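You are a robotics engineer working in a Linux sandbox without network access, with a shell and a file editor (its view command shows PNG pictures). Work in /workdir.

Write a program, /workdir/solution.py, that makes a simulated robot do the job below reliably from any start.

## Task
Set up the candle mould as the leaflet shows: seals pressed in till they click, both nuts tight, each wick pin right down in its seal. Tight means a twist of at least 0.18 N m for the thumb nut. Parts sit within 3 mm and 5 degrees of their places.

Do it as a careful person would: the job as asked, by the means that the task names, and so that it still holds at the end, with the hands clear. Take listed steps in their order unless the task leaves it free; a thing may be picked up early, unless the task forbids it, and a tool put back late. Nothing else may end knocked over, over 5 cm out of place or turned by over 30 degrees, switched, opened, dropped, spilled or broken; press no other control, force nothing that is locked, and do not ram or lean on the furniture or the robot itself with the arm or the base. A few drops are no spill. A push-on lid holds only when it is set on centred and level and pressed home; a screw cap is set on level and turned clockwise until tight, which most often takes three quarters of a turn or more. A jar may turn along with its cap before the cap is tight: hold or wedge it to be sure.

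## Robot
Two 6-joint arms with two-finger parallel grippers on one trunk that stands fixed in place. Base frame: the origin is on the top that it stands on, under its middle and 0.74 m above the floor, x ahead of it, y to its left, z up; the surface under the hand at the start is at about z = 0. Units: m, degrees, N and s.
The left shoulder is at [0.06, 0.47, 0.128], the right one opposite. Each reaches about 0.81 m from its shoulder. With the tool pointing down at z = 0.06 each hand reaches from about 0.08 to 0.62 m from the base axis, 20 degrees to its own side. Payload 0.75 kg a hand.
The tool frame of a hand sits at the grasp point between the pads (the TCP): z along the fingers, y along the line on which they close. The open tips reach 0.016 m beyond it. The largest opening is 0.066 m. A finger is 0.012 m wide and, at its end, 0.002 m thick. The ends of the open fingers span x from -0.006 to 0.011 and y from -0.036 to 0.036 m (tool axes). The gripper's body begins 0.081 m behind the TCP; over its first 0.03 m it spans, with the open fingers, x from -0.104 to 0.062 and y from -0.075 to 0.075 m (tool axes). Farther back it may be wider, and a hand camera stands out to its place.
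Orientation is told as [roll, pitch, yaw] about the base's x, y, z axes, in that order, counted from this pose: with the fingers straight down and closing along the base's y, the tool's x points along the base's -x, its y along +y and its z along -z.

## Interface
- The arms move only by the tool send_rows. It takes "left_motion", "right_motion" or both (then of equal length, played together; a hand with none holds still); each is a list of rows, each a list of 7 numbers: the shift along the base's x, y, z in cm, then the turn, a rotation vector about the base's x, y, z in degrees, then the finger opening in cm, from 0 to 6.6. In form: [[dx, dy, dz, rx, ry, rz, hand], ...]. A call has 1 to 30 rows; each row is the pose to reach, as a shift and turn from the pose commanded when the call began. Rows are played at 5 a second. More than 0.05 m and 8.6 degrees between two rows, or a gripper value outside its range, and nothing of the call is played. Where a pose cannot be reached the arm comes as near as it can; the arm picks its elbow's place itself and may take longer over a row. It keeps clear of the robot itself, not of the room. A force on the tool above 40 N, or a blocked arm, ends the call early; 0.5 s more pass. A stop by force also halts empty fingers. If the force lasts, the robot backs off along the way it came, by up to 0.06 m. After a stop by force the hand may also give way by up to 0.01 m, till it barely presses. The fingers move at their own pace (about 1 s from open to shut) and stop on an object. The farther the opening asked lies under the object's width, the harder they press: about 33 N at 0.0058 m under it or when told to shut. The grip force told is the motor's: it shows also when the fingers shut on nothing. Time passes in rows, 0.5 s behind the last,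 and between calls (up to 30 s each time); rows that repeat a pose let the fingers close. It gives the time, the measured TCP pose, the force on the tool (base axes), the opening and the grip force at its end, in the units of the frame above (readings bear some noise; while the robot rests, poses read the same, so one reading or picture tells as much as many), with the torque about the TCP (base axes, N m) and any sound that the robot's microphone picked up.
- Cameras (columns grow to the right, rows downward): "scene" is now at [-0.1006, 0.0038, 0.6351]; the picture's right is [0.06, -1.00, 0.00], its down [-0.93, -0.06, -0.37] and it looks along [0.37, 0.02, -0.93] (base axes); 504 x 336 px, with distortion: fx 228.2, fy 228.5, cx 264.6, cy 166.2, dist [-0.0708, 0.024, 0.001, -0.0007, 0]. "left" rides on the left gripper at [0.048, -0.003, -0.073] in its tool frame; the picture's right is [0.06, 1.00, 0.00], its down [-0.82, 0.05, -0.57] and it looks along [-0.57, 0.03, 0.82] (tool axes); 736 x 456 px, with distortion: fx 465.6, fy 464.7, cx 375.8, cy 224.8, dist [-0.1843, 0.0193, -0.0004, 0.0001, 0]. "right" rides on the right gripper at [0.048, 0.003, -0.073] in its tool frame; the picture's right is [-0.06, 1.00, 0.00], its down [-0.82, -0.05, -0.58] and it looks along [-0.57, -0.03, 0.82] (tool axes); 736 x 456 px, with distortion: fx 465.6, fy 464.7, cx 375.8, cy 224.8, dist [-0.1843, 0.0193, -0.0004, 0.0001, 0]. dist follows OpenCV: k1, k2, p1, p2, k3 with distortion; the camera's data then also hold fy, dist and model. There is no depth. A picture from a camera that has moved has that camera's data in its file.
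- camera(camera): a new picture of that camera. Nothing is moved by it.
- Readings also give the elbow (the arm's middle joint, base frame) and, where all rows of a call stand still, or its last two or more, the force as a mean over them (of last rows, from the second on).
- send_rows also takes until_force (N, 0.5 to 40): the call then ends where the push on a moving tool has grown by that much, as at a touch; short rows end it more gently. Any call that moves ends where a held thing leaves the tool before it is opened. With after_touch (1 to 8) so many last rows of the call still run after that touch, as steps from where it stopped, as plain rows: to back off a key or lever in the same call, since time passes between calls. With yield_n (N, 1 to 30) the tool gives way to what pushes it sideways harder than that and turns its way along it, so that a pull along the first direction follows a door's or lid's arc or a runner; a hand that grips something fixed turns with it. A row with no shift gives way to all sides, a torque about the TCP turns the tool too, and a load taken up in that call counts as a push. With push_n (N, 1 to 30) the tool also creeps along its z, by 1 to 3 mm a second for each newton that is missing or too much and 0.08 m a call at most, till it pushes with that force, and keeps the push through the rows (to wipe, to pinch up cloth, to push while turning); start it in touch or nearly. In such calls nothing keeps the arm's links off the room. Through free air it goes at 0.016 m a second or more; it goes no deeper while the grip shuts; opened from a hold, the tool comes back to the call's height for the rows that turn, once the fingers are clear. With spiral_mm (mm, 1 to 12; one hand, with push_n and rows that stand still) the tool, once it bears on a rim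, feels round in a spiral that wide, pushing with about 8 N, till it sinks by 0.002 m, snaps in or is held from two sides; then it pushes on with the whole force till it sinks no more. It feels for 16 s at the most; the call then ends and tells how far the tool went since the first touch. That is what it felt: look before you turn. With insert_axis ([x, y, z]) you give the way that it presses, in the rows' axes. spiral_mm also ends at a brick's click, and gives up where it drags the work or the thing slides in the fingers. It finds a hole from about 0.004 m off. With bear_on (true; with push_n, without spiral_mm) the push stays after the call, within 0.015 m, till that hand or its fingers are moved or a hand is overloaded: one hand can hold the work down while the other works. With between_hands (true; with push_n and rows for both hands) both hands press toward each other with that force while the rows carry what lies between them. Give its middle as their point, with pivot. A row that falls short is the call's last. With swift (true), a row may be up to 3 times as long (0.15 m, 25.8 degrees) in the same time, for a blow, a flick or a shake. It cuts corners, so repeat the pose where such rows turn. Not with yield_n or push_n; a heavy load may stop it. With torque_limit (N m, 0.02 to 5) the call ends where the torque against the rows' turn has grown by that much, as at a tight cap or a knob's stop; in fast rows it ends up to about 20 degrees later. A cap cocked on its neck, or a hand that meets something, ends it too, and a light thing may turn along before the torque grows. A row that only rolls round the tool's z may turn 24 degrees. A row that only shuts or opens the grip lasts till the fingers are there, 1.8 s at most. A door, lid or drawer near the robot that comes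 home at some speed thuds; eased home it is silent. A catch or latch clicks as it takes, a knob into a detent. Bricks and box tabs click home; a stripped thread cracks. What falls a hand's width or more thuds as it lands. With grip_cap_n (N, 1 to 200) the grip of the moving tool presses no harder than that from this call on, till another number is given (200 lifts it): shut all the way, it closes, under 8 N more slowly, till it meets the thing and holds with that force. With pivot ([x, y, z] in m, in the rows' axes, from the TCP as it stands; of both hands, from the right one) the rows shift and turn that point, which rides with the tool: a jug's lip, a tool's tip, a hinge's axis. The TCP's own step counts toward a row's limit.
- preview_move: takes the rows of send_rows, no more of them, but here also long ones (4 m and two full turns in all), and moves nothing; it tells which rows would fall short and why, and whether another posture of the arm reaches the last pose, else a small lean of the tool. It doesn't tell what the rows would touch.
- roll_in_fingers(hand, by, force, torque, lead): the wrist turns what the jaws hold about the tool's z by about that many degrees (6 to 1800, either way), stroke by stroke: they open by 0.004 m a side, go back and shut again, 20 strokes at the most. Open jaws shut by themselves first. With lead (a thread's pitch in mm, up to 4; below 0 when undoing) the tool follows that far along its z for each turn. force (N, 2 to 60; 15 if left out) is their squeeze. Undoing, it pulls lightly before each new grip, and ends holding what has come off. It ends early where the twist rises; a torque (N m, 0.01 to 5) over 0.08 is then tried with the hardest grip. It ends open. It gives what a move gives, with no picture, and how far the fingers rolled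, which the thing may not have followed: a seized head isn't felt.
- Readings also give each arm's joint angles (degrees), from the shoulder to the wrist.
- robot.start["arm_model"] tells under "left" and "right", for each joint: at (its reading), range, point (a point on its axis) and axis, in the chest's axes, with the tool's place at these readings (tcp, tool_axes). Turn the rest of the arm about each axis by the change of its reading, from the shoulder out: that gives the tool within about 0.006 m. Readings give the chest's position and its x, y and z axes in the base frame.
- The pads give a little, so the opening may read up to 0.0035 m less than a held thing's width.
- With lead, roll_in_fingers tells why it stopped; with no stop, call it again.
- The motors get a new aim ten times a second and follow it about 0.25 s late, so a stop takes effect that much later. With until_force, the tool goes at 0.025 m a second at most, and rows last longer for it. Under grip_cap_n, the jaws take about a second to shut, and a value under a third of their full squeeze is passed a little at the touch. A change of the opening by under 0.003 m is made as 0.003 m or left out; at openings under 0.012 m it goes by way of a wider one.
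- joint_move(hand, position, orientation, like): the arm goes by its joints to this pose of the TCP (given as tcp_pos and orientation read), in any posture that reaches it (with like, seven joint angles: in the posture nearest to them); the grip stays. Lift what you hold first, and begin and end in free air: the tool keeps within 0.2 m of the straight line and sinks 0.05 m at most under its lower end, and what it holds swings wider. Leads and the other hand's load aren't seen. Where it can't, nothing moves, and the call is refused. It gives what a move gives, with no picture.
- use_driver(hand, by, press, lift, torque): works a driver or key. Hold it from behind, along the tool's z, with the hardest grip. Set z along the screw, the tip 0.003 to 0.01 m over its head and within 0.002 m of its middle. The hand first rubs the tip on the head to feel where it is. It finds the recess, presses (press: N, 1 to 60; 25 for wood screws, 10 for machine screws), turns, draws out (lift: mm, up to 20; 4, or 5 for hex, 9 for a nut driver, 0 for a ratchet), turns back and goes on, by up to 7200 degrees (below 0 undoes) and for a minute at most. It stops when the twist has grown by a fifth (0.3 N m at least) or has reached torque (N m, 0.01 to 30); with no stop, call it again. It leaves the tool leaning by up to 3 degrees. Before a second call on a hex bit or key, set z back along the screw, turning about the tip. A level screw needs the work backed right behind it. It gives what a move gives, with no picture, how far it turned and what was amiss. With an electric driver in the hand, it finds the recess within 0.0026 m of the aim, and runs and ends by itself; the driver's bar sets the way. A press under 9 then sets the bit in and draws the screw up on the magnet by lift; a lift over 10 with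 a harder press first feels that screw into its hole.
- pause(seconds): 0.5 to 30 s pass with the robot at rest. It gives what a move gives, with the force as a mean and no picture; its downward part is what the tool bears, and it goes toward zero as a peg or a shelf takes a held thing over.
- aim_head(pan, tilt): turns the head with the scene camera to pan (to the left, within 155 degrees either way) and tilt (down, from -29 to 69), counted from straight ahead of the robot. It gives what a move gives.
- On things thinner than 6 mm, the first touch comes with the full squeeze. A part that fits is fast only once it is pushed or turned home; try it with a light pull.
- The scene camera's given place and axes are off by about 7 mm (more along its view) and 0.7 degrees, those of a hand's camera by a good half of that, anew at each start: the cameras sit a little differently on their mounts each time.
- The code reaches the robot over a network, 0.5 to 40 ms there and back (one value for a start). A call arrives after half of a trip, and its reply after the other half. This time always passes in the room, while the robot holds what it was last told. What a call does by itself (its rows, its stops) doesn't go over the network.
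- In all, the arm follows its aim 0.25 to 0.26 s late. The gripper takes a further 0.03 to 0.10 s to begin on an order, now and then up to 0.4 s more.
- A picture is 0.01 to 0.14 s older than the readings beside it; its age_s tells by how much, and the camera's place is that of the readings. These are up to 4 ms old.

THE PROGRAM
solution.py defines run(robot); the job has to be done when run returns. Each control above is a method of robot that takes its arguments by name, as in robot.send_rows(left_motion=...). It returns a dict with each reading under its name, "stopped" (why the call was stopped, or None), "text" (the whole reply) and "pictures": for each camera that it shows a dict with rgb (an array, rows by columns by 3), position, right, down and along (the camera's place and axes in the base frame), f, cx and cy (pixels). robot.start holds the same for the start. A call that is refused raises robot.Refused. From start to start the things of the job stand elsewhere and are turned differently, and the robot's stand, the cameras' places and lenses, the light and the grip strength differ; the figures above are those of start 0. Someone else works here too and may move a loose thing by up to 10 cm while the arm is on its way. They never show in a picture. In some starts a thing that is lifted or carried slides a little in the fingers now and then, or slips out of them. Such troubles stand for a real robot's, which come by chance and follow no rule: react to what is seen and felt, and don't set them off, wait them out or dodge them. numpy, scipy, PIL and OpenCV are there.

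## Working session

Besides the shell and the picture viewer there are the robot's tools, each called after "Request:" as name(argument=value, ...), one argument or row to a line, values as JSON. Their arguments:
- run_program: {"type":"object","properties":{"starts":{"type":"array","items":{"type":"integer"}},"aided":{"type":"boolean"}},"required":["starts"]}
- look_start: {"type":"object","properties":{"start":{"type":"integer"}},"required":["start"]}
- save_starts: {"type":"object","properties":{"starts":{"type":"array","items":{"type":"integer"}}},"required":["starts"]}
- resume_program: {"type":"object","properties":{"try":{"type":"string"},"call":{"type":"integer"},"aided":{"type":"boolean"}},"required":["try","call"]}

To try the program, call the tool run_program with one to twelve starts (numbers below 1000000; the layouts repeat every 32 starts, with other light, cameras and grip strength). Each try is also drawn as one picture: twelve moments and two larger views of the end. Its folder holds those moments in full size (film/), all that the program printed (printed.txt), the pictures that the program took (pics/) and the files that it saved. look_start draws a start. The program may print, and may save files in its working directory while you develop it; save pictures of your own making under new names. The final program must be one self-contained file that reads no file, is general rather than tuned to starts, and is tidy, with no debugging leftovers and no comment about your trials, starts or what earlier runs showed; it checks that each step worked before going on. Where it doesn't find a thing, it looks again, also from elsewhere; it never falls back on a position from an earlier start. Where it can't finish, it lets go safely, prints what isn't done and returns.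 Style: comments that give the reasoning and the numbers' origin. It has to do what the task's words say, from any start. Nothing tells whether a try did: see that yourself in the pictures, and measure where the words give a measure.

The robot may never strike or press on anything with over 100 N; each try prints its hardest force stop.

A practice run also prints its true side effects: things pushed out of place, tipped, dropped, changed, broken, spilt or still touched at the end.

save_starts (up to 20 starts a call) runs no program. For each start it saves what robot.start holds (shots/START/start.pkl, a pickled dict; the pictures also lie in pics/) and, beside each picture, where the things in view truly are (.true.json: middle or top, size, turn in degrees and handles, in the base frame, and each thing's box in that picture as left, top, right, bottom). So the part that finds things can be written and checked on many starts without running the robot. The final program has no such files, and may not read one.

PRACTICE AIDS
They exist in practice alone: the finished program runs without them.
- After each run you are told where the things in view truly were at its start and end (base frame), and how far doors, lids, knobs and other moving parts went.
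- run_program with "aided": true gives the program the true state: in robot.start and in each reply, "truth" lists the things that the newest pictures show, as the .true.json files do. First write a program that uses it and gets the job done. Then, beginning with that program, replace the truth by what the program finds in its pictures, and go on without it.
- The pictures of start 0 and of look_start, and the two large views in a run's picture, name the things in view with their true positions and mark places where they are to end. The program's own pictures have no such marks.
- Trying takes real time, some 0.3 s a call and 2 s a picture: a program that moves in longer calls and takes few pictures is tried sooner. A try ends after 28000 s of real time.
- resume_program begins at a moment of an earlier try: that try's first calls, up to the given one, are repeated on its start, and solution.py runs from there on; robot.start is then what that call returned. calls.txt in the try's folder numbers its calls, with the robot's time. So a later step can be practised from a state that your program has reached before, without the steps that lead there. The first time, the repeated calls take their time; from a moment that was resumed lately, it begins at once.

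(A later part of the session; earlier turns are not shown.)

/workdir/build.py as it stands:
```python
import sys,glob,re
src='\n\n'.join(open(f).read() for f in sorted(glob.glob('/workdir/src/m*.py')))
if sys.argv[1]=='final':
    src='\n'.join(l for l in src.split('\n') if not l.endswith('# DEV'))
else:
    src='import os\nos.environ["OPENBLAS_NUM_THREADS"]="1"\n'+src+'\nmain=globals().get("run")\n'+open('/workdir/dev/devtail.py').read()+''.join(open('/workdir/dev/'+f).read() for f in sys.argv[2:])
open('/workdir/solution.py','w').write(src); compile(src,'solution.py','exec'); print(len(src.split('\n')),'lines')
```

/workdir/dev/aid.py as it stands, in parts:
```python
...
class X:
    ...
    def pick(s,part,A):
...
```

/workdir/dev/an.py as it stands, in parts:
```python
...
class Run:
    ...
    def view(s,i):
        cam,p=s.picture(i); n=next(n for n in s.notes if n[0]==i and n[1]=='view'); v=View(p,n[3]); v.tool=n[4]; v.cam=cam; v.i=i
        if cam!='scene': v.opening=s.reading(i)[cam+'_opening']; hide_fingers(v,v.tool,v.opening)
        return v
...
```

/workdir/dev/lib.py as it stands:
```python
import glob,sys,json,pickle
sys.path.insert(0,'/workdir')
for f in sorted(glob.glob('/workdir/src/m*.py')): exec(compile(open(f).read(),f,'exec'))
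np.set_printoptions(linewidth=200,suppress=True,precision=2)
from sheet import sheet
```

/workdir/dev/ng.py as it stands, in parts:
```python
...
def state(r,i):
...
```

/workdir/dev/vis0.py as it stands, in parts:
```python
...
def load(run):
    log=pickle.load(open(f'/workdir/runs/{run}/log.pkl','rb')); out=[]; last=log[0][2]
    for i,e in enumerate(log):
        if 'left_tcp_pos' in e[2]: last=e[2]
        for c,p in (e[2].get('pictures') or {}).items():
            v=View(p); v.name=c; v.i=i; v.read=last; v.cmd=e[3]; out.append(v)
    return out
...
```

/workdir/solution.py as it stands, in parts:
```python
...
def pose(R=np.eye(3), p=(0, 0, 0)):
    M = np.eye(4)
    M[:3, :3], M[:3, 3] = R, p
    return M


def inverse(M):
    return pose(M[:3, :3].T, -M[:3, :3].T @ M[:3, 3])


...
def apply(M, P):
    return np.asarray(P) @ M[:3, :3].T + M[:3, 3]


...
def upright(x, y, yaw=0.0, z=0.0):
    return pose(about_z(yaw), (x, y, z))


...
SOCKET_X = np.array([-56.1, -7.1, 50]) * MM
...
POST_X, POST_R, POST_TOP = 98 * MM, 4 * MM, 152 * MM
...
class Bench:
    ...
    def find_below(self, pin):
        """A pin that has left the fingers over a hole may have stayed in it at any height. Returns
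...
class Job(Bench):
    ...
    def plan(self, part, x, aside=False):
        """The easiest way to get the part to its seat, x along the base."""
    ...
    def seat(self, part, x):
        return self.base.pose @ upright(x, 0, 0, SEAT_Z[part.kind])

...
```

```bash
cd /workdir && python3 build.py dev && cd dev && cat > q19.py <<'E'
from ng import *
r=Run('044_start144'); job,j=state(r,600)
B=job.base.pose
for p in job.kit:
    if p.kind in('seal','tube'): p.pose=job.seat(p,SOCKET_X[p.size]); p.placed=True
    elif p.kind in('pan','bridge'): p.pose=job.seat(p,0); p.placed=True
for p,x in zip([p for p in job.kit if p.kind=='nut'],(-POST_X,POST_X)): p.pose=job.seat(p,x); p.placed=True
pins=[p for p in job.kit if p.kind=='pin']
pins[0].pose=job.seat(pins[0],SOCKET_X[2]); pins[0].placed=True
print([(n[0],n[2]) for n in r.notes if n[1]=='view' and n[0]>655][:10])
import lib
for i in [n[0] for n in r.notes if n[1]=='view' and n[0]>664 and n[2]!='scene'][:5]:
    v=r.view(i); job.look_at=lambda *a:v
    pin=pins[1]; pin.pose=B@upright(SOCKET_X[1],0,0,.165)
    t=time.time(); at=job.find_below(pin); print(i,v.pose[:3,3].round(2),None if at is None else (apply(inverse(B),at[:3,3])*1000).round(1),'%.1fs'%(time.time()-t))
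    if at is not None:
        pin.pose=at
        try: p=job.plan(pin,SOCKET_X[1]); print('   plan',p.cost,p.final,p.pick.grip.lean)
        except NoGrip as e: print(e)
E
python3 q19.py; cd ..; python3 build.py final; cmp solution.py dev/final_048.py
```

```text
2578 lines
[(657, 'left'), (667, 'left'), (669, 'left'), (671, 'scene'), (673, 'left'), (675, 'left'), (679, 'left'), (681, 'scene'), (683, 'left'), (686, 'right')]
667 [0.16 0.16 0.35] [-11.7  -3.6 123.8] 0.6s
   plan 0.18747716691775196 True -60
669 [0.27 0.19 0.35] [-13.1  -5.7 124.8] 0.6s
   plan 0.18725228749787903 True -60
673 [0.3  0.05 0.36] [-14.6   0.2 138.9] 0.6s
   plan 0.19524647799324507 True -60
675 [0.45 0.2  0.43] None 0.4s
679 [0.45 0.07 0.25] None 0.1s
2507 lines
```

Request:
run_program(
  starts=[192,145,146,147,148,149,150,151,152,153,154,155],
)

```text
start 192: the program ran to its end; ended at 427 s after 151 calls; force stops 0; side effects: none; picture: runs/048_start192/film.png
truly, at the start (base frame, m): small mould tube middle [0.332, 0.099, 0.038], turned -56.0 degrees; medium mould tube middle [0.269, 0.177, 0.038], turned 49.0 degrees; large mould tube middle [0.505, 0.273, 0.038], turned 147.0 degrees; pouring pan middle [0.03, -0.262, 0.011], turned -29.0 degrees; wick bridge middle [0.176, -0.35, 0.008], turned -90.0 degrees; wick pin middle [0.336, 0.284, 0.072], turned -90.0 degrees; wick pin middle [0.336, 0.24, 0.072], turned -90.0 degrees; wick pin middle [0.336, 0.194, 0.072], turned -90.0 degrees; small seal middle [0.06, 0.167, 0.014], turned 89.0 degrees; medium seal middle [-0.003, 0.341, 0.014], turned -164.0 degrees; large seal middle [0.156, 0.136, 0.014], turned -25.0 degrees; thumb nut middle [0.299, -0.17, 0.008], turned 157.0 degrees; thumb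 nut middle [0.275, -0.352, 0.008], turned 80.0 degrees; amber pane middle [0.285, -0.56, 0.044], turned 0.0 degrees; amber pane middle [0.285, -0.608, 0.044], turned 0.0 degrees; mould leaflet middle [0.484, -0.054, 0.133], turned -95.0 degrees
truly, at the end (base frame, m): small mould tube middle [0.332, 0.099, 0.038], turned -56.0 degrees; medium mould tube middle [0.269, 0.177, 0.038], turned 49.0 degrees; large mould tube middle [0.505, 0.273, 0.038], turned 147.0 degrees; pouring pan middle [0.03, -0.262, 0.011], turned -29.0 degrees; wick bridge middle [0.176, -0.35, 0.008], turned -90.0 degrees; wick pin middle [0.336, 0.284, 0.072], turned -90.0 degrees; wick pin middle [0.336, 0.24, 0.072], turned -90.0 degrees; wick pin middle [0.336, 0.194, 0.072], turned -90.0 degrees; small seal middle [0.205, 0.026, 0.029], turned 62.0 degrees; medium seal middle [-0.003, 0.341, 0.014], turned -164.0 degrees; large seal middle [0.205, -0.08, 0.029], turned -21.0 degrees; thumb nut middle [0.299, -0.17, 0.008], turned 157.0 degrees; thumb nut middle [0.275, -0.352, 0.008], turned 80.0 degrees; amber pane middle [0.285, -0.56, 0.044], turned 0.0 degrees; amber pane middle [0.285, -0.608, 0.044], turned 0.0 degrees; grooved post middle [0.155, -0.561, 0.055], turned 90.0 degrees
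medium seal: no grip gets the medium seal to its seat
medium seal: no grip gets the medium seal to its seat
medium seal: no grip gets the medium seal to its seat
medium seal: the left arm was stopped
medium seal: no grip gets the medium seal to its seat
medium seal: no grip gets the medium seal to its seat
medium seal: no grip gets the medium seal to its seat
medium seal: the left arm was stopped
medium seal: no grip gets the medium seal to its seat
medium seal: no grip gets the medium seal to its seat
medium seal: no grip gets the medium seal to its seat
Stopped: the medium seal can't be got at. Steps not done: seal, tube, pan, bridge, nut, tightening, pin.

start 145: the program ran to its end; ended at 1195 s after 708 calls; force stops 1, the hardest at 40 N; side effects: none; picture: runs/048_start145/film.png
truly, at the start (base frame, m): small mould tube middle [0.442, -0.083, 0.038], turned -30.0 degrees; medium mould tube middle [0.164, -0.002, 0.038], turned -71.0 degrees; large mould tube middle [0.416, 0.052, 0.038], turned 19.0 degrees; pouring pan middle [0.094, -0.226, 0.011], turned 42.0 degrees; wick bridge middle [0.301, -0.275, 0.008], turned -110.0 degrees; wick pin middle [0.435, 0.335, 0.072], turned -90.0 degrees; wick pin middle [0.436, 0.29, 0.072], turned -90.0 degrees; wick pin middle [0.436, 0.245, 0.072], turned -90.0 degrees; small seal middle [0.177, 0.232, 0.014], turned 81.0 degrees; medium seal middle [0.079, 0.312, 0.014], turned -151.0 degrees; large seal middle [0.183, 0.149, 0.014], turned 14.0 degrees; thumb nut middle [0.388, -0.178, 0.008], turned 116.0 degrees; thumb nut middle [0.426, -0.231, 0.008], turned -111.0 degrees; mould base middle [0.305, 0.02, 0.076], turned -90.0 degrees; mould leaflet middle [0.609, -0.062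, 0.133], turned -95.0 degrees; grooved post middle [0.255, -0.511, 0.055], turned 90.0 degrees
truly, at the end (base frame, m): small mould tube middle [0.305, 0.076, 0.069], turned -7.0 degrees; medium mould tube middle [0.305, 0.027, 0.069], turned -167.0 degrees; large mould tube middle [0.305, -0.03, 0.069], turned 1.0 degrees; pouring pan middle [0.305, 0.02, 0.112], turned -90.0 degrees; wick bridge middle [0.305, 0.02, 0.131], turned -90.0 degrees; wick pin middle [0.305, -0.031, 0.093], turned -126.0 degrees; wick pin middle [0.305, 0.027, 0.092], turned -126.0 degrees; wick pin middle [0.305, 0.076, 0.092], turned -62.0 degrees; small seal middle [0.305, 0.076, 0.029], turned 26.0 degrees; medium seal middle [0.305, 0.027, 0.029], turned 135.0 degrees; large seal middle [0.305, -0.03, 0.029], turned 35.0 degrees; thumb nut middle [0.305, -0.078, 0.147], turned 96.0 degrees; thumb nut middle [0.305, 0.118, 0.147], turned -154.0 degrees; grooved post middle [0.255, -0.511, 0.055], turned 90.0 degrees; grooved post middle [0.255, -0.557, 0.055], turned 90.0 degrees; amber pane middle [0.385, -0.51, 0.044], turned 0.0 degrees
The mould is set up.

start 146: the program ran to its end; ended at 1267 s after 724 calls; force stops 0; side effects: none; picture: runs/048_start146/film.png
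truly, at the start (base frame, m): small mould tube middle [0.384, -0.027, 0.038], turned 87.0 degrees; medium mould tube middle [0.378, 0.384, 0.038], turned -108.0 degrees; large mould tube middle [0.067, 0.202, 0.038], turned -98.0 degrees; pouring pan middle [0.07, -0.142, 0.011], turned -168.0 degrees; wick bridge middle [0.277, -0.274, 0.008], turned -98.0 degrees; wick pin middle [0.386, 0.284, 0.072], turned -90.0 degrees; wick pin middle [0.386, 0.24, 0.072], turned -90.0 degrees; wick pin middle [0.386, 0.194, 0.072], turned -90.0 degrees; small seal middle [0.308, 0.241, 0.014], turned -22.0 degrees; medium seal middle [0.21, 0.396, 0.014], turned 107.0 degrees; large seal middle [0.126, 0.042, 0.014], turned 77.0 degrees; thumb nut middle [0.38, -0.203, 0.008], turned 7.0 degrees; thumb nut middle [0.418, -0.357, 0.008], turned -48.0 degrees; mould leaflet middle [0.542, 0.006, 0.133], turned -84.0 degrees; mould base middle [0.255, -0.03, 0.076], turned -90.0 degrees
truly, at the end (base frame, m): small mould tube middle [0.255, 0.026, 0.069], turned 99.0 degrees; medium mould tube middle [0.255, -0.022, 0.069], turned -144.0 degrees; large mould tube middle [0.255, -0.08, 0.069], turned -45.0 degrees; pouring pan middle [0.255, -0.03, 0.112], turned -90.0 degrees; wick bridge middle [0.255, -0.03, 0.131], turned -90.0 degrees; wick pin middle [0.255, 0.025, 0.093], turned 104.0 degrees; wick pin middle [0.255, -0.081, 0.093], turned 118.0 degrees; wick pin middle [0.255, -0.023, 0.092], turned 111.0 degrees; small seal middle [0.255, 0.026, 0.029], turned 63.0 degrees; medium seal middle [0.255, -0.023, 0.029], turned 15.0 degrees; large seal middle [0.255, -0.08, 0.029], turned 141.0 degrees; thumb nut middle [0.255, -0.128, 0.147], turned -13.0 degrees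; thumb nut middle [0.255, 0.068, 0.147], turned -175.0 degrees; amber pane middle [0.335, -0.56, 0.044], turned 0.0 degrees; grooved post middle [0.205, -0.561, 0.055], turned 90.0 degrees; amber pane middle [0.335, -0.608, 0.044], turned 0.0 degrees
The mould is set up.

start 147: the program ran to its end; ended at 1279 s after 731 calls; force stops 0; side effects: none; picture: runs/048_start147/film.png
truly, at the start (base frame, m): small mould tube middle [0.415, 0.059, 0.038], turned 167.0 degrees; medium mould tube middle [0.124, -0.023, 0.038], turned -32.0 degrees; large mould tube middle [0.534, 0.3, 0.038], turned -96.0 degrees; pouring pan middle [0.151, -0.268, 0.011], turned -66.0 degrees; wick bridge middle [0.331, -0.296, 0.008], turned -93.0 degrees; wick pin middle [0.436, 0.284, 0.072], turned -90.0 degrees; wick pin middle [0.436, 0.24, 0.072], turned -90.0 degrees; wick pin middle [0.436, 0.194, 0.072], turned -90.0 degrees; small seal middle [0.307, 0.168, 0.014], turned -155.0 degrees; medium seal middle [0.06, 0.229, 0.014], turned 31.0 degrees; large seal middle [0.128, 0.157, 0.014], turned 96.0 degrees; thumb nut middle [0.431, -0.133, 0.008], turned -147.0 degrees; thumb nut middle [0.381, -0.269, 0.008], turned 118.0 degrees; mould base middle [0.305, -0.03, 0.076], turned -90.0 degrees; mould leaflet middle [0.584, -0.006, 0.133], turned -89.0 degrees
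truly, at the end (base frame, m): small mould tube middle [0.304, 0.026, 0.069], turned 123.0 degrees; medium mould tube middle [0.304, -0.023, 0.069], turned -122.0 degrees; large mould tube middle [0.305, -0.08, 0.069], turned -155.0 degrees; pouring pan middle [0.304, -0.03, 0.112], turned -90.0 degrees; wick bridge middle [0.304, -0.03, 0.131], turned -90.0 degrees; wick pin middle [0.305, -0.081, 0.093], turned -117.0 degrees; wick pin middle [0.304, -0.024, 0.093], turned -103.0 degrees; wick pin middle [0.304, 0.026, 0.092], turned -38.0 degrees; small seal middle [0.304, 0.026, 0.029], turned 87.0 degrees; medium seal middle [0.304, -0.023, 0.029], turned 128.0 degrees; large seal middle [0.305, -0.08, 0.029], turned 124.0 degrees; thumb nut middle [0.305, -0.128, 0.147], turned -170.0 degrees; thumb nut middle [0.304, 0.068, 0.147], turned 78.0 degrees; grooved post middle [0.255, -0.561, 0.055], turned 90.0 degrees; grooved post middle [0.255, -0.607, 0.055], turned 90.0 degrees; amber pane middle [0.385, -0.56, 0.044], turned 0.0 degrees
small tube: the small tube sticks
The mould is set up.

start 148: the program ran to its end; ended at 1760 s after 1057 calls; force stops 0; side effects: none; picture: runs/048_start148/film.png
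truly, at the start (base frame, m): small mould tube middle [0.18, -0.104, 0.038], turned 65.0 degrees; medium mould tube middle [0.517, 0.297, 0.038], turned -65.0 degrees; large mould tube middle [0.127, 0.263, 0.038], turned 81.0 degrees; pouring pan middle [0.174, -0.275, 0.011], turned 103.0 degrees; wick bridge middle [0.317, -0.297, 0.008], turned -66.0 degrees; wick pin middle [0.436, 0.284, 0.072], turned -90.0 degrees; wick pin middle [0.436, 0.24, 0.072], turned -90.0 degrees; wick pin middle [0.436, 0.194, 0.072], turned -90.0 degrees; small seal middle [0.35, 0.294, 0.014], turned -113.0 degrees; medium seal middle [0.239, 0.359, 0.014], turned -125.0 degrees; large seal middle [0.282, 0.196, 0.014], turned 105.0 degrees; thumb nut middle [0.397, -0.059, 0.008], turned -20.0 degrees; thumb nut middle [0.413, -0.317, 0.008], turned -3.0 degrees; mould base middle [0.305, -0.03, 0.076], turned -90.0 degrees; mould leaflet middle [0.587, -0.017, 0.133], turned -86.0 degrees
truly, at the end (base frame, m): small mould tube middle [0.304, 0.026, 0.069], turned 59.0 degrees; medium mould tube middle [0.304, -0.023, 0.069], turned -141.0 degrees; large mould tube middle [0.304, -0.08, 0.069], turned 153.0 degrees; pouring pan middle [0.303, -0.03, 0.112], turned -90.0 degrees; wick bridge middle [0.303, -0.03, 0.131], turned -90.0 degrees; wick pin middle [0.436, 0.284, 0.072], turned -90.0 degrees; wick pin middle [0.429, 0.254, 0.086], turned -102.0 degrees; wick pin middle [0.303, -0.08, 0.093], turned 129.0 degrees; small seal middle [0.304, 0.026, 0.029], turned 8.0 degrees; medium seal middle [0.304, -0.023, 0.029], turned -156.0 degrees; large seal middle [0.304, -0.08, 0.029], turned 33.0 degrees; thumb nut middle [0.303, 0.068, 0.147], turned 13.0 degrees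; thumb nut middle [0.304, -0.128, 0.147], turned -11.0 degrees; grooved post middle [0.255, -0.561, 0.055], turned 90.0 degrees; grooved post middle [0.255, -0.607, 0.055], turned 90.0 degrees; amber pane middle [0.385, -0.56, 0.044], turned 0.0 degrees
nut: the left arm was stopped
The nut has slipped out of the fingers.
pin: the left arm was stopped
The pin has slipped out of the fingers.
pin: the pin sticks
pin: the pin sticks
pin: the pin sticks
pin: the pin sticks
pin: the pin sticks
pin: the pin sticks
pin: the pin sticks
pin: the left arm was stopped
The pin has slipped out of the fingers.
pin: the pin sticks
pin: the pin sticks
pin: the pin sticks
pin: the pin sticks
pin: the left arm was stopped
The pin has slipped out of the fingers.
pin: the pin sticks
pin: the left arm was stopped
The pin has slipped out of the fingers.
pin: the pin sticks
pin: the left arm was stopped
The pin has slipped out of the fingers.
pin: the pin sticks
pin: the pin sticks
pin: the pin sticks
pin: the pin sticks
pin: the pin sticks
pin: the pin sticks
pin: the pin sticks
pin: the pin sticks
pin: the pin sticks
pin: the pin sticks
pin: the pin sticks
pin: the pin sticks
Stopped: the pin could not be put in. Steps not done: pin.

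start 149: the program ran to its end; ended at 1151 s after 670 calls; force stops 0; side effects: none; picture: runs/048_start149/film.png
truly, at the start (base frame, m): small mould tube middle [0.161, -0.004, 0.038], turned -28.0 degrees; medium mould tube middle [0.266, 0.252, 0.038], turned -64.0 degrees; large mould tube middle [0.36, 0.346, 0.038], turned 128.0 degrees; pouring pan middle [0.224, -0.216, 0.011], turned -112.0 degrees; wick bridge middle [0.325, -0.179, 0.008], turned -93.0 degrees; wick pin middle [0.436, 0.384, 0.072], turned -90.0 degrees; wick pin middle [0.436, 0.34, 0.072], turned -90.0 degrees; wick pin middle [0.436, 0.294, 0.072], turned -90.0 degrees; small seal middle [0.352, 0.24, 0.014], turned -38.0 degrees; medium seal middle [0.327, 0.492, 0.014], turned -66.0 degrees; large seal middle [0.422, 0.14, 0.014], turned -78.0 degrees; thumb nut middle [0.41, -0.082, 0.008], turned 3.0 degrees; thumb nut middle [0.471, -0.157, 0.008], turned -140.0 degrees; mould base middle [0.305, 0.07, 0.076], turned -90.0 degrees; mould leaflet middle [0.599, 0.104, 0.133], turned -88.0 degrees
truly, at the end (base frame, m): small mould tube middle [0.303, 0.126, 0.069], turned -111.0 degrees; medium mould tube middle [0.304, 0.077, 0.069], turned -99.0 degrees; large mould tube middle [0.304, 0.02, 0.069], turned 63.0 degrees; pouring pan middle [0.304, 0.07, 0.112], turned -89.0 degrees; wick bridge middle [0.304, 0.07, 0.131], turned -89.0 degrees; wick pin middle [0.303, 0.126, 0.092], turned -80.0 degrees; wick pin middle [0.304, 0.02, 0.092], turned 113.0 degrees; wick pin middle [0.303, 0.077, 0.092], turned 117.0 degrees; small seal middle [0.303, 0.126, 0.029], turned 159.0 degrees; medium seal middle [0.304, 0.077, 0.029], turned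 -132.0 degrees; large seal middle [0.304, 0.02, 0.029], turned -129.0 degrees; thumb nut middle [0.305, -0.028, 0.147], turned -10.0 degrees; thumb nut middle [0.303, 0.168, 0.147], turned -97.0 degrees; grooved post middle [0.255, -0.461, 0.055], turned 90.0 degrees; grooved post middle [0.255, -0.507, 0.055], turned 90.0 degrees; grooved post middle [0.255, -0.553, 0.055], turned 90.0 degrees
The mould is set up.

start 150: the program ran to its end; ended at 1328 s after 742 calls; force stops 0; side effects: none; picture: runs/048_start150/film.png
truly, at the start (base frame, m): small mould tube middle [0.336, 0.151, 0.038], turned -123.0 degrees; medium mould tube middle [0.186, 0.016, 0.038], turned -17.0 degrees; large mould tube middle [0.254, 0.31, 0.038], turned 115.0 degrees; pouring pan middle [0.17, -0.203, 0.011], turned -83.0 degrees; wick bridge middle [0.382, -0.335, 0.008], turned -94.0 degrees; wick pin middle [0.436, 0.285, 0.072], turned -90.0 degrees; wick pin middle [0.436, 0.24, 0.072], turned -90.0 degrees; wick pin middle [0.436, 0.195, 0.072], turned -90.0 degrees; small seal middle [0.268, 0.201, 0.014], turned 137.0 degrees; medium seal middle [0.152, 0.299, 0.014], turned -27.0 degrees; large seal middle [0.154, 0.094, 0.014], turned -167.0 degrees; thumb nut middle [0.427, -0.078, 0.008], turned -178.0 degrees; thumb nut middle [0.433, -0.359, 0.008], turned -159.0 degrees; mould base middle [0.305, -0.03, 0.076], turned -90.0 degrees; mould leaflet middle [0.613, -0.02, 0.133], turned -86.0 degrees
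truly, at the end (base frame, m): small mould tube middle [0.304, 0.026, 0.069], turned -141.0 degrees; medium mould tube middle [0.304, -0.023, 0.069], turned -66.0 degrees; large mould tube middle [0.305, -0.079, 0.069], turned 127.0 degrees; pouring pan middle [0.305, -0.03, 0.112], turned -90.0 degrees; wick bridge middle [0.305, -0.03, 0.131], turned -90.0 degrees; wick pin middle [0.305, 0.026, 0.092], turned -61.0 degrees; wick pin middle [0.305, -0.023, 0.092], turned 124.0 degrees; wick pin middle [0.304, -0.08, 0.093], turned 137.0 degrees; small seal middle [0.304, 0.026, 0.029], turned 26.0 degrees; medium seal middle [0.305, -0.023, 0.029], turned -27.0 degrees; large seal middle [0.305, -0.08, 0.029], turned -130.0 degrees; thumb nut middle [0.305, -0.128, 0.147], turned 157.0 degrees; thumb nut middle [0.304, 0.068, 0.147], turned -105.0 degrees; grooved post middle [0.255, -0.561, 0.055], turned 90.0 degrees; amber pane middle [0.385, -0.56, 0.044], turned 0.0 degrees; grooved post middle [0.255, -0.607, 0.055], turned 90.0 degrees
nut: the right arm was stopped
The nut has slipped out of the fingers.
The mould is set up.

start 151: the program ran to its end; ended at 1272 s after 737 calls; force stops 0; side effects: none; picture: runs/048_start151/film.png
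truly, at the start (base frame, m): small mould tube middle [0.365, 0.176, 0.038], turned 11.0 degrees; medium mould tube middle [0.352, 0.352, 0.038], turned -40.0 degrees; large mould tube middle [0.279, 0.335, 0.038], turned -96.0 degrees; pouring pan middle [0.419, -0.38, 0.011], turned 83.0 degrees; wick bridge middle [0.287, -0.274, 0.008], turned -65.0 degrees; wick pin middle [0.436, 0.284, 0.072], turned -90.0 degrees; wick pin middle [0.436, 0.24, 0.072], turned -90.0 degrees; wick pin middle [0.436, 0.194, 0.072], turned -90.0 degrees; small seal middle [0.191, 0.29, 0.014], turned -92.0 degrees; medium seal middle [0.289, 0.262, 0.014], turned 86.0 degrees; large seal middle [0.397, 0.028, 0.014], turned 4.0 degrees; thumb nut middle [0.448, -0.172, 0.008], turned -155.0 degrees; thumb nut middle [0.542, -0.317, 0.008], turned 132.0 degrees; mould base middle [0.305, -0.03, 0.076], turned -90.0 degrees; mould leaflet middle [0.613, -0.045, 0.133], turned -92.0 degrees
truly, at the end (base frame, m): small mould tube middle [0.302, 0.026, 0.069], turned -66.0 degrees; medium mould tube middle [0.303, -0.022, 0.069], turned -105.0 degrees; large mould tube middle [0.304, -0.079, 0.069], turned 170.0 degrees; pouring pan middle [0.303, -0.03, 0.112], turned -89.0 degrees; wick bridge middle [0.303, -0.03, 0.131], turned -89.0 degrees; wick pin middle [0.303, -0.023, 0.092], turned -120.0 degrees; wick pin middle [0.302, 0.026, 0.092], turned -59.0 degrees; wick pin middle [0.304, -0.08, 0.093], turned 133.0 degrees; small seal middle [0.302, 0.026, 0.029], turned 178.0 degrees; medium seal middle [0.303, -0.023, 0.029], turned 80.0 degrees; large seal middle [0.304, -0.08, 0.029], turned -24.0 degrees; thumb nut middle [0.305, -0.128, 0.147], turned 168.0 degrees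; thumb nut middle [0.301, 0.068, 0.147], turned 169.0 degrees; grooved post middle [0.255, -0.561, 0.055], turned 90.0 degrees; amber pane middle [0.385, -0.56, 0.044], turned 0.0 degrees; grooved post middle [0.255, -0.607, 0.055], turned 90.0 degrees
The mould is set up.

start 152: the program ran to its end; ended at 1247 s after 718 calls; force stops 0; side effects: none; picture: runs/048_start152/film.png
truly, at the start (base frame, m): small mould tube middle [0.182, 0.02, 0.038], turned 173.0 degrees; medium mould tube middle [0.203, -0.051, 0.038], turned -103.0 degrees; large mould tube middle [0.305, 0.171, 0.038], turned 152.0 degrees; pouring pan middle [0.182, -0.268, 0.011], turned -52.0 degrees; wick bridge middle [0.33, -0.285, 0.008], turned -83.0 degrees; wick pin middle [0.436, 0.285, 0.072], turned -90.0 degrees; wick pin middle [0.436, 0.24, 0.072], turned -90.0 degrees; wick pin middle [0.436, 0.195, 0.072], turned -90.0 degrees; small seal middle [0.165, 0.244, 0.014], turned 52.0 degrees; medium seal middle [0.278, 0.355, 0.014], turned -45.0 degrees; large seal middle [0.1, 0.106, 0.014], turned 48.0 degrees; thumb nut middle [0.433, -0.153, 0.008], turned 53.0 degrees; thumb nut middle [0.518, -0.337, 0.008], turned -4.0 degrees; mould base middle [0.305, -0.03, 0.076], turned -90.0 degrees; mould leaflet middle [0.592, -0.042, 0.133], turned -88.0 degrees; grooved post middle [0.255, -0.561, 0.055], turned 90.0 degrees
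truly, at the end (base frame, m): small mould tube middle [0.303, 0.027, 0.069], turned 118.0 degrees; medium mould tube middle [0.304, -0.023, 0.069], turned -105.0 degrees; large mould tube middle [0.303, -0.08, 0.069], turned 132.0 degrees; pouring pan middle [0.303, -0.03, 0.112], turned -90.0 degrees; wick bridge middle [0.303, -0.03, 0.131], turned -90.0 degrees; wick pin middle [0.304, -0.081, 0.093], turned -112.0 degrees; wick pin middle [0.303, -0.023, 0.092], turned -102.0 degrees; wick pin middle [0.304, 0.026, 0.092], turned -45.0 degrees; small seal middle [0.303, 0.026, 0.029], turned -21.0 degrees; medium seal middle [0.304, -0.023, 0.029], turned -75.0 degrees; large seal middle [0.304, -0.08, 0.029], turned 111.0 degrees; thumb nut middle [0.304, -0.128, 0.147], turned 32.0 degrees; thumb nut middle [0.303, 0.068, 0.147], turned -27.0 degrees; grooved post middle [0.255, -0.561, 0.055], turned 90.0 degrees; amber pane middle [0.385, -0.56, 0.044], turned 0.0 degrees; grooved post middle [0.255, -0.607, 0.055], turned 90.0 degrees
The mould is set up.

start 153: the program ran to its end; ended at 1441 s after 846 calls; force stops 0; side effects: none; picture: runs/048_start153/film.png
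truly, at the start (base frame, m): small mould tube middle [0.462, 0.096, 0.038], turned 153.0 degrees; medium mould tube middle [0.168, 0.233, 0.038], turned 96.0 degrees; large mould tube middle [0.232, 0.384, 0.038], turned 7.0 degrees; pouring pan middle [0.128, 0.047, 0.011], turned -104.0 degrees; wick bridge middle [0.294, -0.182, 0.008], turned -65.0 degrees; wick pin middle [0.435, 0.385, 0.072], turned -90.0 degrees; wick pin middle [0.436, 0.34, 0.072], turned -90.0 degrees; wick pin middle [0.436, 0.295, 0.072], turned -90.0 degrees; small seal middle [0.424, 0.219, 0.014], turned 161.0 degrees; medium seal middle [0.412, 0.492, 0.014], turned 84.0 degrees; large seal middle [0.251, 0.248, 0.014], turned -78.0 degrees; thumb nut middle [0.455, -0.033, 0.008], turned 102.0 degrees; thumb nut middle [0.438, -0.193, 0.008], turned -58.0 degrees; mould base middle [0.305, 0.07, 0.076], turned -90.0 degrees; mould leaflet middle [0.614, 0.064, 0.133], turned -92.0 degrees
truly, at the end (base frame, m): small mould tube middle [0.304, 0.126, 0.069], turned -135.0 degrees; medium mould tube middle [0.304, 0.077, 0.069], turned 96.0 degrees; large mould tube middle [0.303, 0.02, 0.069], turned -52.0 degrees; pouring pan middle [0.303, 0.07, 0.112], turned -91.0 degrees; wick bridge middle [0.303, 0.07, 0.131], turned -91.0 degrees; wick pin middle [0.303, 0.019, 0.092], turned -122.0 degrees; wick pin middle [0.303, 0.076, 0.092], turned -126.0 degrees; wick pin middle [0.304, 0.125, 0.092], turned -58.0 degrees; small seal middle [0.304, 0.126, 0.029], turned 153.0 degrees; medium seal middle [0.304, 0.077, 0.029], turned 14.0 degrees; large seal middle [0.303, 0.02, 0.029], turned -40.0 degrees; thumb nut middle [0.305, 0.168, 0.147], turned 37.0 degrees; thumb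 nut middle [0.302, -0.028, 0.147], turned -44.0 degrees; grooved post middle [0.255, -0.461, 0.055], turned 90.0 degrees; grooved post middle [0.255, -0.507, 0.055], turned 90.0 degrees; grooved post middle [0.255, -0.553, 0.055], turned 90.0 degrees
nut: the right arm was stopped
The nut has slipped out of the fingers.
nut: the nut does not sit right
nut: the nut sticks
nut: the nut sticks
nut: the nut sticks
nut: the nut sticks
nut: the nut sticks
nut: the nut sticks
The mould is set up.

start 154: the program ran to its end; ended at 1480 s after 744 calls; force stops 0; side effects: none; picture: runs/048_start154/film.png
truly, at the start (base frame, m): small mould tube middle [0.468, -0.033, 0.038], turned 26.0 degrees; medium mould tube middle [0.199, 0.138, 0.038], turned -4.0 degrees; large mould tube middle [0.319, 0.325, 0.038], turned -167.0 degrees; pouring pan middle [0.2, -0.268, 0.011], turned 26.0 degrees; wick bridge middle [0.423, -0.241, 0.008], turned -62.0 degrees; wick pin middle [0.436, 0.384, 0.072], turned -90.0 degrees; wick pin middle [0.436, 0.34, 0.072], turned -90.0 degrees; wick pin middle [0.436, 0.294, 0.072], turned -90.0 degrees; small seal middle [0.164, 0.257, 0.014], turned -106.0 degrees; medium seal middle [0.275, 0.428, 0.014], turned 30.0 degrees; large seal middle [0.128, 0.087, 0.014], turned 171.0 degrees; thumb nut middle [0.468, 0.045, 0.008], turned -144.0 degrees; thumb nut middle [0.304, -0.102, 0.008], turned 102.0 degrees; mould base middle [0.305, 0.07, 0.076], turned -90.0 degrees; mould leaflet middle [0.607, 0.047, 0.133], turned -90.0 degrees
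truly, at the end (base frame, m): small mould tube middle [0.303, 0.126, 0.069], turned 44.0 degrees; medium mould tube middle [0.304, 0.077, 0.069], turned -64.0 degrees; large mould tube middle [0.304, 0.021, 0.069], turned 139.0 degrees; pouring pan middle [0.304, 0.071, 0.112], turned -89.0 degrees; wick bridge middle [0.304, 0.07, 0.131], turned -89.0 degrees; wick pin middle [0.304, 0.078, 0.092], turned -91.0 degrees; wick pin middle [0.304, 0.02, 0.092], turned 151.0 degrees; wick pin middle [0.303, 0.126, 0.092], turned -62.0 degrees; small seal middle [0.304, 0.126, 0.029], turned 147.0 degrees; medium seal middle [0.304, 0.077, 0.029], turned -15.0 degrees; large seal middle [0.305, 0.02, 0.029], turned -178.0 degrees; thumb nut middle [0.303, 0.168, 0.147], turned 166.0 degrees; thumb nut middle [0.305, -0.028, 0.147], turned -168.0 degrees; grooved post middle [0.255, -0.461, 0.055], turned 90.0 degrees; grooved post middle [0.255, -0.507, 0.055], turned 90.0 degrees; grooved post middle [0.255, -0.553, 0.055], turned 90.0 degrees
medium tube: the medium tube was not where it had been seen
nut: the right arm was stopped
The nut has slipped out of the fingers.
pin: the pin sticks
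The mould is set up.

start 155: the program crashed; ended at 2 s after 2 calls; force stops 0; side effects: none; picture: runs/048_start155/film.png
truly, at the start (base frame, m): small mould tube middle [0.406, 0.094, 0.038], turned -139.0 degrees; medium mould tube middle [0.42, 0.199, 0.038], turned 86.0 degrees; large mould tube middle [0.364, 0.508, 0.038], turned 25.0 degrees; pouring pan middle [0.192, -0.236, 0.011], turned -95.0 degrees; wick bridge middle [0.382, -0.232, 0.008], turned -86.0 degrees; wick pin middle [0.435, 0.385, 0.072], turned -90.0 degrees; wick pin middle [0.436, 0.34, 0.072], turned -90.0 degrees; wick pin middle [0.436, 0.295, 0.072], turned -90.0 degrees; small seal middle [0.151, 0.278, 0.014], turned -51.0 degrees; medium seal middle [0.34, 0.403, 0.014], turned -136.0 degrees; large seal middle [0.14, 0.186, 0.014], turned -77.0 degrees; thumb nut middle [0.475, -0.083, 0.008], turned -48.0 degrees; thumb nut middle [0.444, -0.201, 0.008], turned -175.0 degrees; mould base middle [0.305, 0.07, 0.076], turned -90.0 degrees; mould leaflet middle [0.594, 0.171, 0.133], turned -89.0 degrees
truly, at the end (base frame, m): small mould tube middle [0.406, 0.094, 0.038], turned -139.0 degrees; medium mould tube middle [0.42, 0.199, 0.038], turned 86.0 degrees; large mould tube middle [0.364, 0.508, 0.038], turned 25.0 degrees; pouring pan middle [0.192, -0.236, 0.011], turned -95.0 degrees; wick bridge middle [0.382, -0.232, 0.008], turned -86.0 degrees; wick pin middle [0.435, 0.385, 0.072], turned -90.0 degrees; wick pin middle [0.436, 0.34, 0.072], turned -90.0 degrees; wick pin middle [0.436, 0.295, 0.072], turned -90.0 degrees; small seal middle [0.151, 0.278, 0.014], turned -51.0 degrees; medium seal middle [0.34, 0.403, 0.014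], turned -136.0 degrees; large seal middle [0.14, 0.186, 0.014], turned -77.0 degrees; thumb nut middle [0.475, -0.083, 0.008], turned -48.0 degrees; thumb nut middle [0.444, -0.201, 0.008], turned -175.0 degrees; mould base middle [0.305, 0.07, 0.076], turned -90.0 degrees; mould leaflet middle [0.594, 0.171, 0.133], turned -89.0 degrees
Traceback (most recent call last):
  File "solution.py", line 2501, in run
    {"survey": job.survey, "tightening": job.tighten_nuts}.get(steps[0], lambda: job.step(steps[0]))()
    ~~~~~~~~~~~~~~~~~~~~~~~~~~~~~~~~~~~~~~~~~~~~~~~~~~~~~~~~~~~~~~~~~~~~~~~~~~~~~~~~~~~~~~~~~~~~~~~~^^
  File "solution.py", line 1674, in survey
    self.park(arm)
    ~~~~~~~~~^^^^^
  File "solution.py", line 1551, in park
    self.drive(arm, q)
    ~~~~~~~~~~^^^^^^^^
  File "solution.py", line 1538, in drive
    room, body = self.room(beside=arm), arm.body()
                 ~~~~~~~~~^^^^^^^^^^^^
  File "solution.py", line 1531, in room
    other = [arm_balls(arm) for arm in self.arms if beside and arm is not beside]
             ~~~~~~~~~^^^^^
  File "solution.py", line 1266, in arm_balls
    points, _, tool = skeleton(arm.shoulder, arm.q())
                                             ~~~~~^^
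  File "solution.py", line 558, in q
    return self.q_read() + self.offset
           ~~~~~~~~~~~~~~^~~~~~~~~~~~~
TypeError: unsupported operand type(s) for +: 'NoneType' and 'float'
```

```bash
cd /workdir; diff src_old12/m9_job.py src/m9_job.py | head -120; diff src_old12/m3_arm.py src/m3_arm.py; ls runs/048_start148 runs/048_start148/pics | head -20; cat runs/048_start155/calls.txt; ls runs/048_start148/pics | grep png | tail -50 | tr '\n' ' '
```

```text
11d10
< LIFT = 45 * MM
12a12,13
> # How far a part is pushed at a time, and the x that leaves it some 4 cm from the table's rear edge.
> SHOVE, TABLE_REAR = 55 * MM, -0.06
246,250c247,255
<             return arm.glide(raised(tool, LIFT), 6 * MM)
<         # It stands in something. A pin may wedge in its block; put back and gripped anew, it comes free.
<         way_out = self.room().way_up(arm, arm.q(), arm.body())
<         if not arm.ease(raised(tool, max(LIFT, 0.01 * (len(way_out) - 1)))):
<             arm.ease(tool)
---
>             arm.glide(raised(tool, LIFT), 6 * MM)
>         else:
>             self.draw_out(arm, raised(tool, max(LIFT, 0.01 * (len(self.room().way_up(arm, arm.q(), arm.body())) - 1))))
> 
>     def draw_out(self, arm, goal):
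>         """Lifts a part that stands in something. A pin may wedge in its hole; put back and gripped anew, it comes free."""
>         part, start = arm.load, arm.tool()
>         if not arm.ease(goal):
>             arm.ease(start)
380c385
<         arm.glide(raised(at @ arm.grasp, place.rise), 6 * MM)
---
>         self.draw_out(arm, raised(at @ arm.grasp, place.rise))
502c507
<         arm.settle(raised(station.tool, excess + 5 * MM), (0, 0, 16 * MM), 0.7 * MM)
---
>         arm.settle(raised(station.tool, excess + 5 * MM), TIPS, 0.7 * MM)
541,542c546,550
<         if norm(gap(part.pose, self.seat(part, x))[:2]) < 8 * MM:
<             part.pose, part.placed = self.seat(part, x), True
---
>         seat, stuck = self.seat(part, x), self.find_below(part) if part.kind == "pin" else None
>         if stuck is not None and norm(gap(stuck, seat)[:3]) > 15 * MM:
>             part.pose = stuck
>         elif norm(gap(part.pose, seat)[:2]) < 8 * MM:
>             part.pose, part.placed = seat, True
556,557c564,597
<     def make_room_for(self, part):
<         """Shifts the nearest loose neighbour of a part that no grip gets at."""
---
>     def shove(self, part, x):
>         """Pushes a seal or a nut to where a grip gets at it, or else away from the arm's column. A push
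>         needs less room than a grip, as the hand may be rolled any way. Returns False if there is none."""
>         here, room, others, options = part.pose, self.room(), self.room(part), []
>         arm = min(self.arms, key=lambda arm: norm(arm.shoulder[:3, 3] - here[:3, 3]))
>         for azimuth in range(0, 360, 15):
>             shift = SHOVE * about_z(azimuth * DEG)[:, 0]
>             tools = pushes(arm, part, shift, room, others) if here[0, 3] + shift[0] > TABLE_REAR else []
>             try:
>                 part.pose = shifted(here, shift)
>                 options += [(self.plan(part, x).cost, shift, tools)] if tools else []
>             except NoGrip:
>                 gain = shift @ (here - arm.shoulder)[:3, 3] / norm((here - arm.shoulder)[:2, 3]) / SHOVE
>                 options += [(100 - gain, shift, tools)] if gain > 0.8 else []
>             finally:
>                 part.pose = here
>         for _, shift, tools in sorted(options, key=lambda option: option[0]):
>             self.make_way_for(arm)
>             for tool in tools[:10]:
>                 if all(arm.allows(arm.reach(M)) for M in (tool, shifted(tool, shift))):
>                     NOTE("shove", arm.hand, shift, tool)  # DEV
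>                     arm.opening = 0
>                     self.go(arm, arm.reach(raised(tool, LIFT)))
>                     arm.glide(tool, 5 * MM)
>                     arm.glide(shifted(tool, shift), 3 * MM)
>                     part.pose = shifted(here, shift)
>                     arm.glide(raised(shifted(tool, 0.8 * shift), 10 * MM), 4 * MM)
>                     self.withdraw(arm)
>                     self.find_again(part)
>                     return True
>         return False
> 
>     def make_room_for(self, part, x):
>         """Shifts the nearest loose neighbour of a part that no grip gets at, or else the part itself."""
568c608,609
<         raise Lost(f"the {part.name} can't be got at")
---
>         if not (part.kind in ("seal", "nut") and self.shove(part, x)):
>             raise Lost(f"the {part.name} can't be got at")
585c626
<                     self.make_room_for(part)
---
>                     self.make_room_for(part, x)
194c194
<     def settle(self, goal, spot, within=0.5 * MM, lever=0.04, tries=3):
---
>     def settle(self, goal, spot, within, lever=0.04):
197c197,198
<         shoulder, which has the most friction."""
---
>         shoulder, which has the most friction. Each step scatters by about a millimetre, so from
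>         the third on twice the miss will do."""
199c200
<         for k in range(tries + 1):
---
>         for k in itertools.count():
203c204
<             if k == tries or max(norm(miss[:2]), abs(miss[2]), norm(miss[3:])) < within:
---
>             if k == 8 or max(norm(miss[:2]), abs(miss[2]), norm(miss[3:])) < within * (1 + (k > 2)):
runs/048_start148:
calls.txt
film
film.png
pics
printed.txt
solution.py

runs/048_start148/pics:
000_left.json
000_left.png
000_right.json
000_right.png
000_scene.json
000_scene.png
004_left.json
004_left.png
007_right.json
007_right.png
009_scene.json
1 0.8 s joint_move
2 1.6 s joint_move
271_right.png 283_right.png 289_right.png 299_right.png 307_right.png 376_right.png 382_right.png 400_left.png 410_scene.png 412_left.png 414_left.png 420_right.png 430_right.png 444_left.png 455_left.png 467_left.png 475_left.png 545_left.png 547_left.png 550_left.png 553_right.png 683_left.png 702_left.png 715_right.png 721_left.png 741_left.png 746_left.png 761_left.png 773_left.png 785_left.png 796_left.png 809_left.png 823_left.png 836_left.png 849_left.png 853_left.png 865_left.png 878_left.png 892_left.png 904_left.png 916_left.png 920_left.png 932_left.png 943_left.png 947_left.png 958_left.png 970_left.png 974_left.png 986_left.png 998_left.png 
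```

Request:
save_starts(
  starts=[155],
)

```text
shots/155: start.pkl, pics/000_scene.true.json, pics/000_right.true.json, pics/000_left.true.json
```

View /workdir/runs/048_start148/film.png

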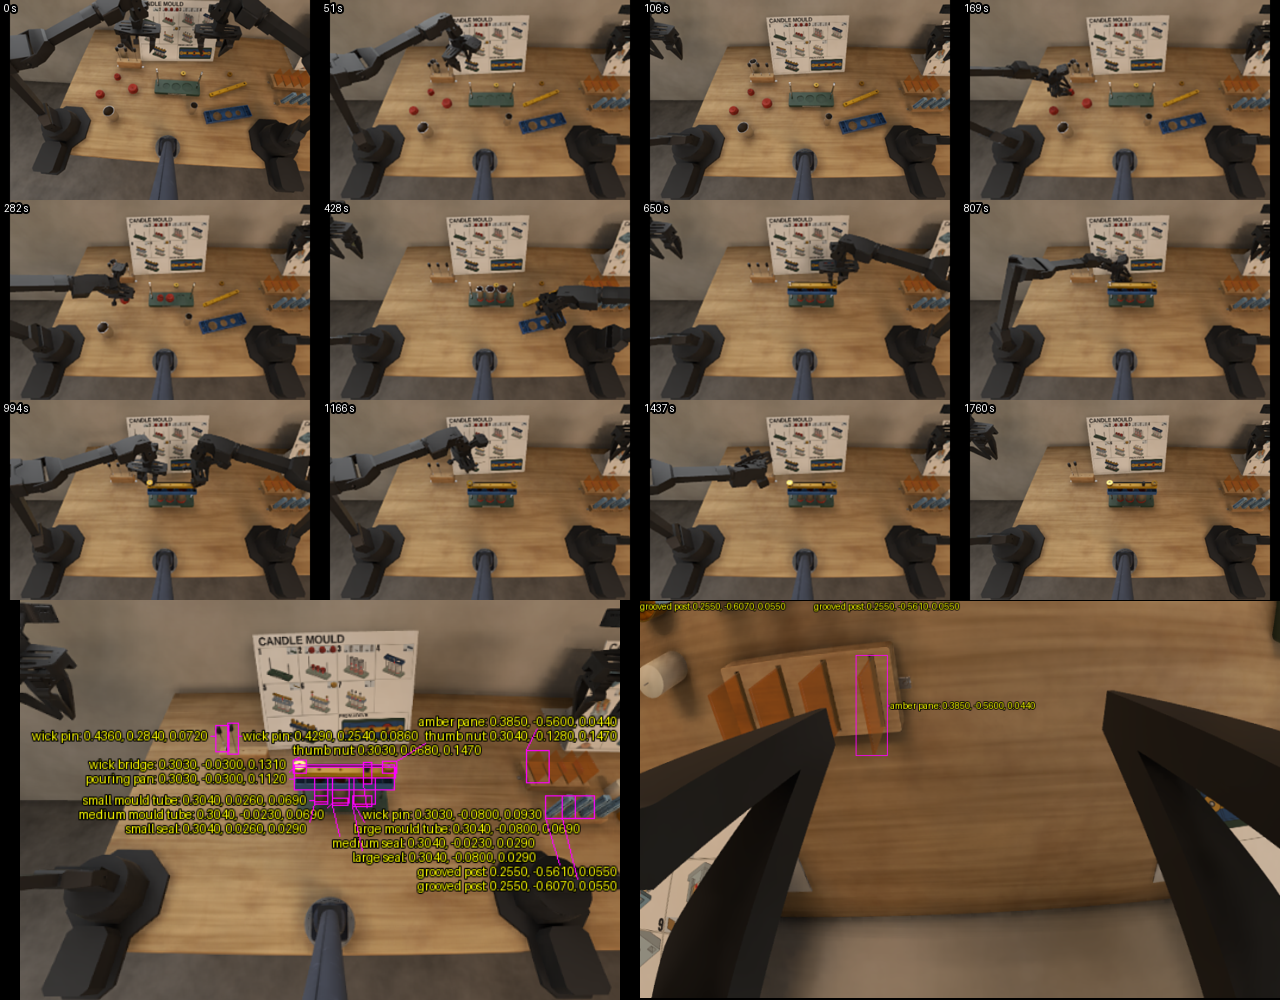

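```bash
cd /workdir; python3 - <<'E'
import pickle,numpy as np
s=pickle.load(open('shots/155/start.pkl','rb'))
for k in s:
    if k.startswith(('left_','right_','chest')): print(k,s[k])
print(s['arm_model']['right'])
E
cat runs/048_start155/calls.txt; sed -n 700,800p runs/048_start148/calls.txt | awk '{printf "%s:%s:%s  ",$1,$2,substr($4,1,5)}'; echo; cat runs/048_start148/pics/721_left.json | head -c 900; python3 - <<'E'
import cv2,numpy as np,glob
F=sorted(glob.glob('/workdir/runs/048_start148/pics/*_left.png'),key=lambda f:int(f.split('/')[-1].split('_')[0]))
F=[f for f in F if int(f.split('/')[-1].split('_')[0])>=683]; print([f.split('/')[-1][:-9] for f in F])
ims=[]
for f in F[:12]:
    im=cv2.resize(cv2.imread(f),None,fx=.7,fy=.7); cv2.putText(im,f.split('/')[-1][:4],(5,20),0,.7,(0,255,255),2); ims.append(im)
cv2.imwrite('/workdir/v/a.png',np.vstack([np.hstack(ims[i:i+3]) for i in range(0,12,3)]))
E
```

```text
left_tcp_pos [0.3208, 0.2679, 0.2489]
left_orientation [0.6, 0.5, -0.1]
left_force [-1.2, -0.2, -0.7]
left_torque [0.01, 0.0, 0.0]
left_opening 0.066
left_grip_force 0.0
left_joint angles [37.9, -4.9, 0.0, 91.8, -0.1, 94.0, 37.7]
left_elbow [0.0861, 0.449, 0.4319]
right_tcp_pos [0.3502, -0.0458, 0.2422]
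right_orientation [-1.0, 0.7, 0.3]
right_force [0.7, 1.3, -2.9]
right_torque [-0.28, 0.16, -0.01]
right_opening 0.066
right_grip_force 0.0
right_joint angles [55.6, 47.4, 0.0, 11.6, 0.1, 122.3, 55.3]
right_elbow [0.2081, -0.2542, 0.2871]
chest position [0.0001, -0.0, 0.128]
chest axes [[1.0, 0.0004, 0.0], [-0.0004, 1.0, 0.0], [0.0, 0.0, 1.0]]
{'at': [55.63, 47.41, 0.0, 11.59, 0.07, 122.31, 55.3], 'range': [[-175.0, 175.0], [-104.0, 70.0], [0.0, 0.0], [2.0, 178.0], [-175.0, 175.0], [-105.0, 126.0], [-175.0, 175.0]], 'point': [[0.06, -0.47, -0.048], [0.06, -0.47, 0.0], [0.06, -0.47, 0.0], [0.2074, -0.2544, 0.1592], [0.3042, -0.113, 0.2623], [0.3526, -0.0422, 0.3138], [0.3512, -0.0441, 0.209]], 'axis': [[0.0, 0.0, 1.0], [-0.8254, 0.5646, 0.0], [0.0, 0.0, 0.0], [-0.8254, 0.5646, 0.0], [0.4839, 0.7075, 0.5151], [-0.8258, 0.564, 0.0011], [-0.0138, -0.0182, -0.9997]], 'slides': [False, False, False, False, False, False, False], 'tcp': [0.3499, -0.0458, 0.1141], 'tool_axes': [[-0.9999, -0.0056, 0.0131], [-0.0058, 0.9998, -0.0181], [-0.013, -0.0182, -0.9998]]}
1 0.8 s joint_move
2 1.6 s joint_move
700:1256.0:send_  701:1256.8:send_  702:1257.9:send_  703:1259.9:send_  704:1260.2:previ  705:1260.3:previ  706:1265.8:send_  707:1270.4:send_  708:1271.1:send_  709:1271.1:camer  710:1272.2:send_  711:1274.6:send_  712:1275.7:send_  713:1277.1:send_  714:1278.0:send_  715:1278.8:send_  716:1279.9:send_  717:1282.1:send_  718:1282.4:previ  719:1282.4:previ  720:1284.5:send_  721:1284.5:camer  722:1285.6:send_  723:1287.9:send_  724:1289.7:send_  725:1291.0:send_  726:1292.0:send_  727:1292.7:send_  728:1293.8:send_  729:1296.0:send_  730:1296.3:previ  731:1298.2:send_  732:1298.2:camer  733:1299.3:send_  734:1301.7:send_  735:1303.0:send_  736:1304.4:send_  737:1305.3:send_  738:1306.1:send_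  739:1307.2:send_  740:1309.4:send_  741:1309.7:previ  742:1310.9:send_  743:1310.9:camer  744:1312.0:send_  745:1314.3:send_  746:1316.1:send_  747:1317.8:send_  748:1319.2:send_  749:1320.5:send_  750:1321.5:send_  751:1322.2:send_  752:1323.3:send_  753:1325.5:send_  754:1325.8:previ  755:1327.2:send_  756:1327.2:camer  757:1328.3:send_  758:1330.7:send_  759:1332.4:send_  760:1334.2:send_  761:1335.3:send_  762:1336.7:send_  763:1337.6:send_  764:1338.3:send_  765:1339.5:send_  766:1341.7:send_  767:1342.0:previ  768:1347.3:send_  769:1351.9:send_  770:1351.9:camer  771:1353.0:send_  772:1355.3:send_  773:1357.1:send_  774:1358.4:send_  775:1359.8:send_  776:1360.7:send_  777:1361.5:send_  778:1362.6:send_  779:1364.8:send_  780:1365.1:previ  781:1367.0:send_  782:1367.0:camer  783:1368.1:send_  784:1370.5:send_  785:1371.9:send_  786:1373.2:send_  787:1374.6:send_  788:1375.9:send_  789:1377.3:send_  790:1379.2:send_  791:1381.3:pause  792:1386.0:send_  793:1387.6:send_  794:1388.3:joint  795:1388.4:camer  796:1388.9:previ  797:1393.6:send_  798:1394.9:send_  799:1395.0:camer  800:1396.0:send_  
{"position": [0.398, 0.2394, 0.2486], "right": [0.4929, -0.8681, 0.0591], "down": [-0.7962, -0.4774, -0.3719], "along": [0.3511, 0.1362, -0.9264], "f": 465.6, "cx": 375.8, "cy": 224.8, "fy": 464.7, "dist": [-0.1843, 0.0193, -0.0004, 0.0001, 0], "model": "radial", "age_s": 0.032}['683', '702', '721', '741', '746', '761', '773', '785', '796', '809', '823', '836', '849', '853', '865', '878', '892', '904', '916', '920', '932', '943', '947', '958', '970', '974', '986', '998', '1011', '1022', '1033', '1044', '1056', '1067', '1081', '1094', '1105']
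```

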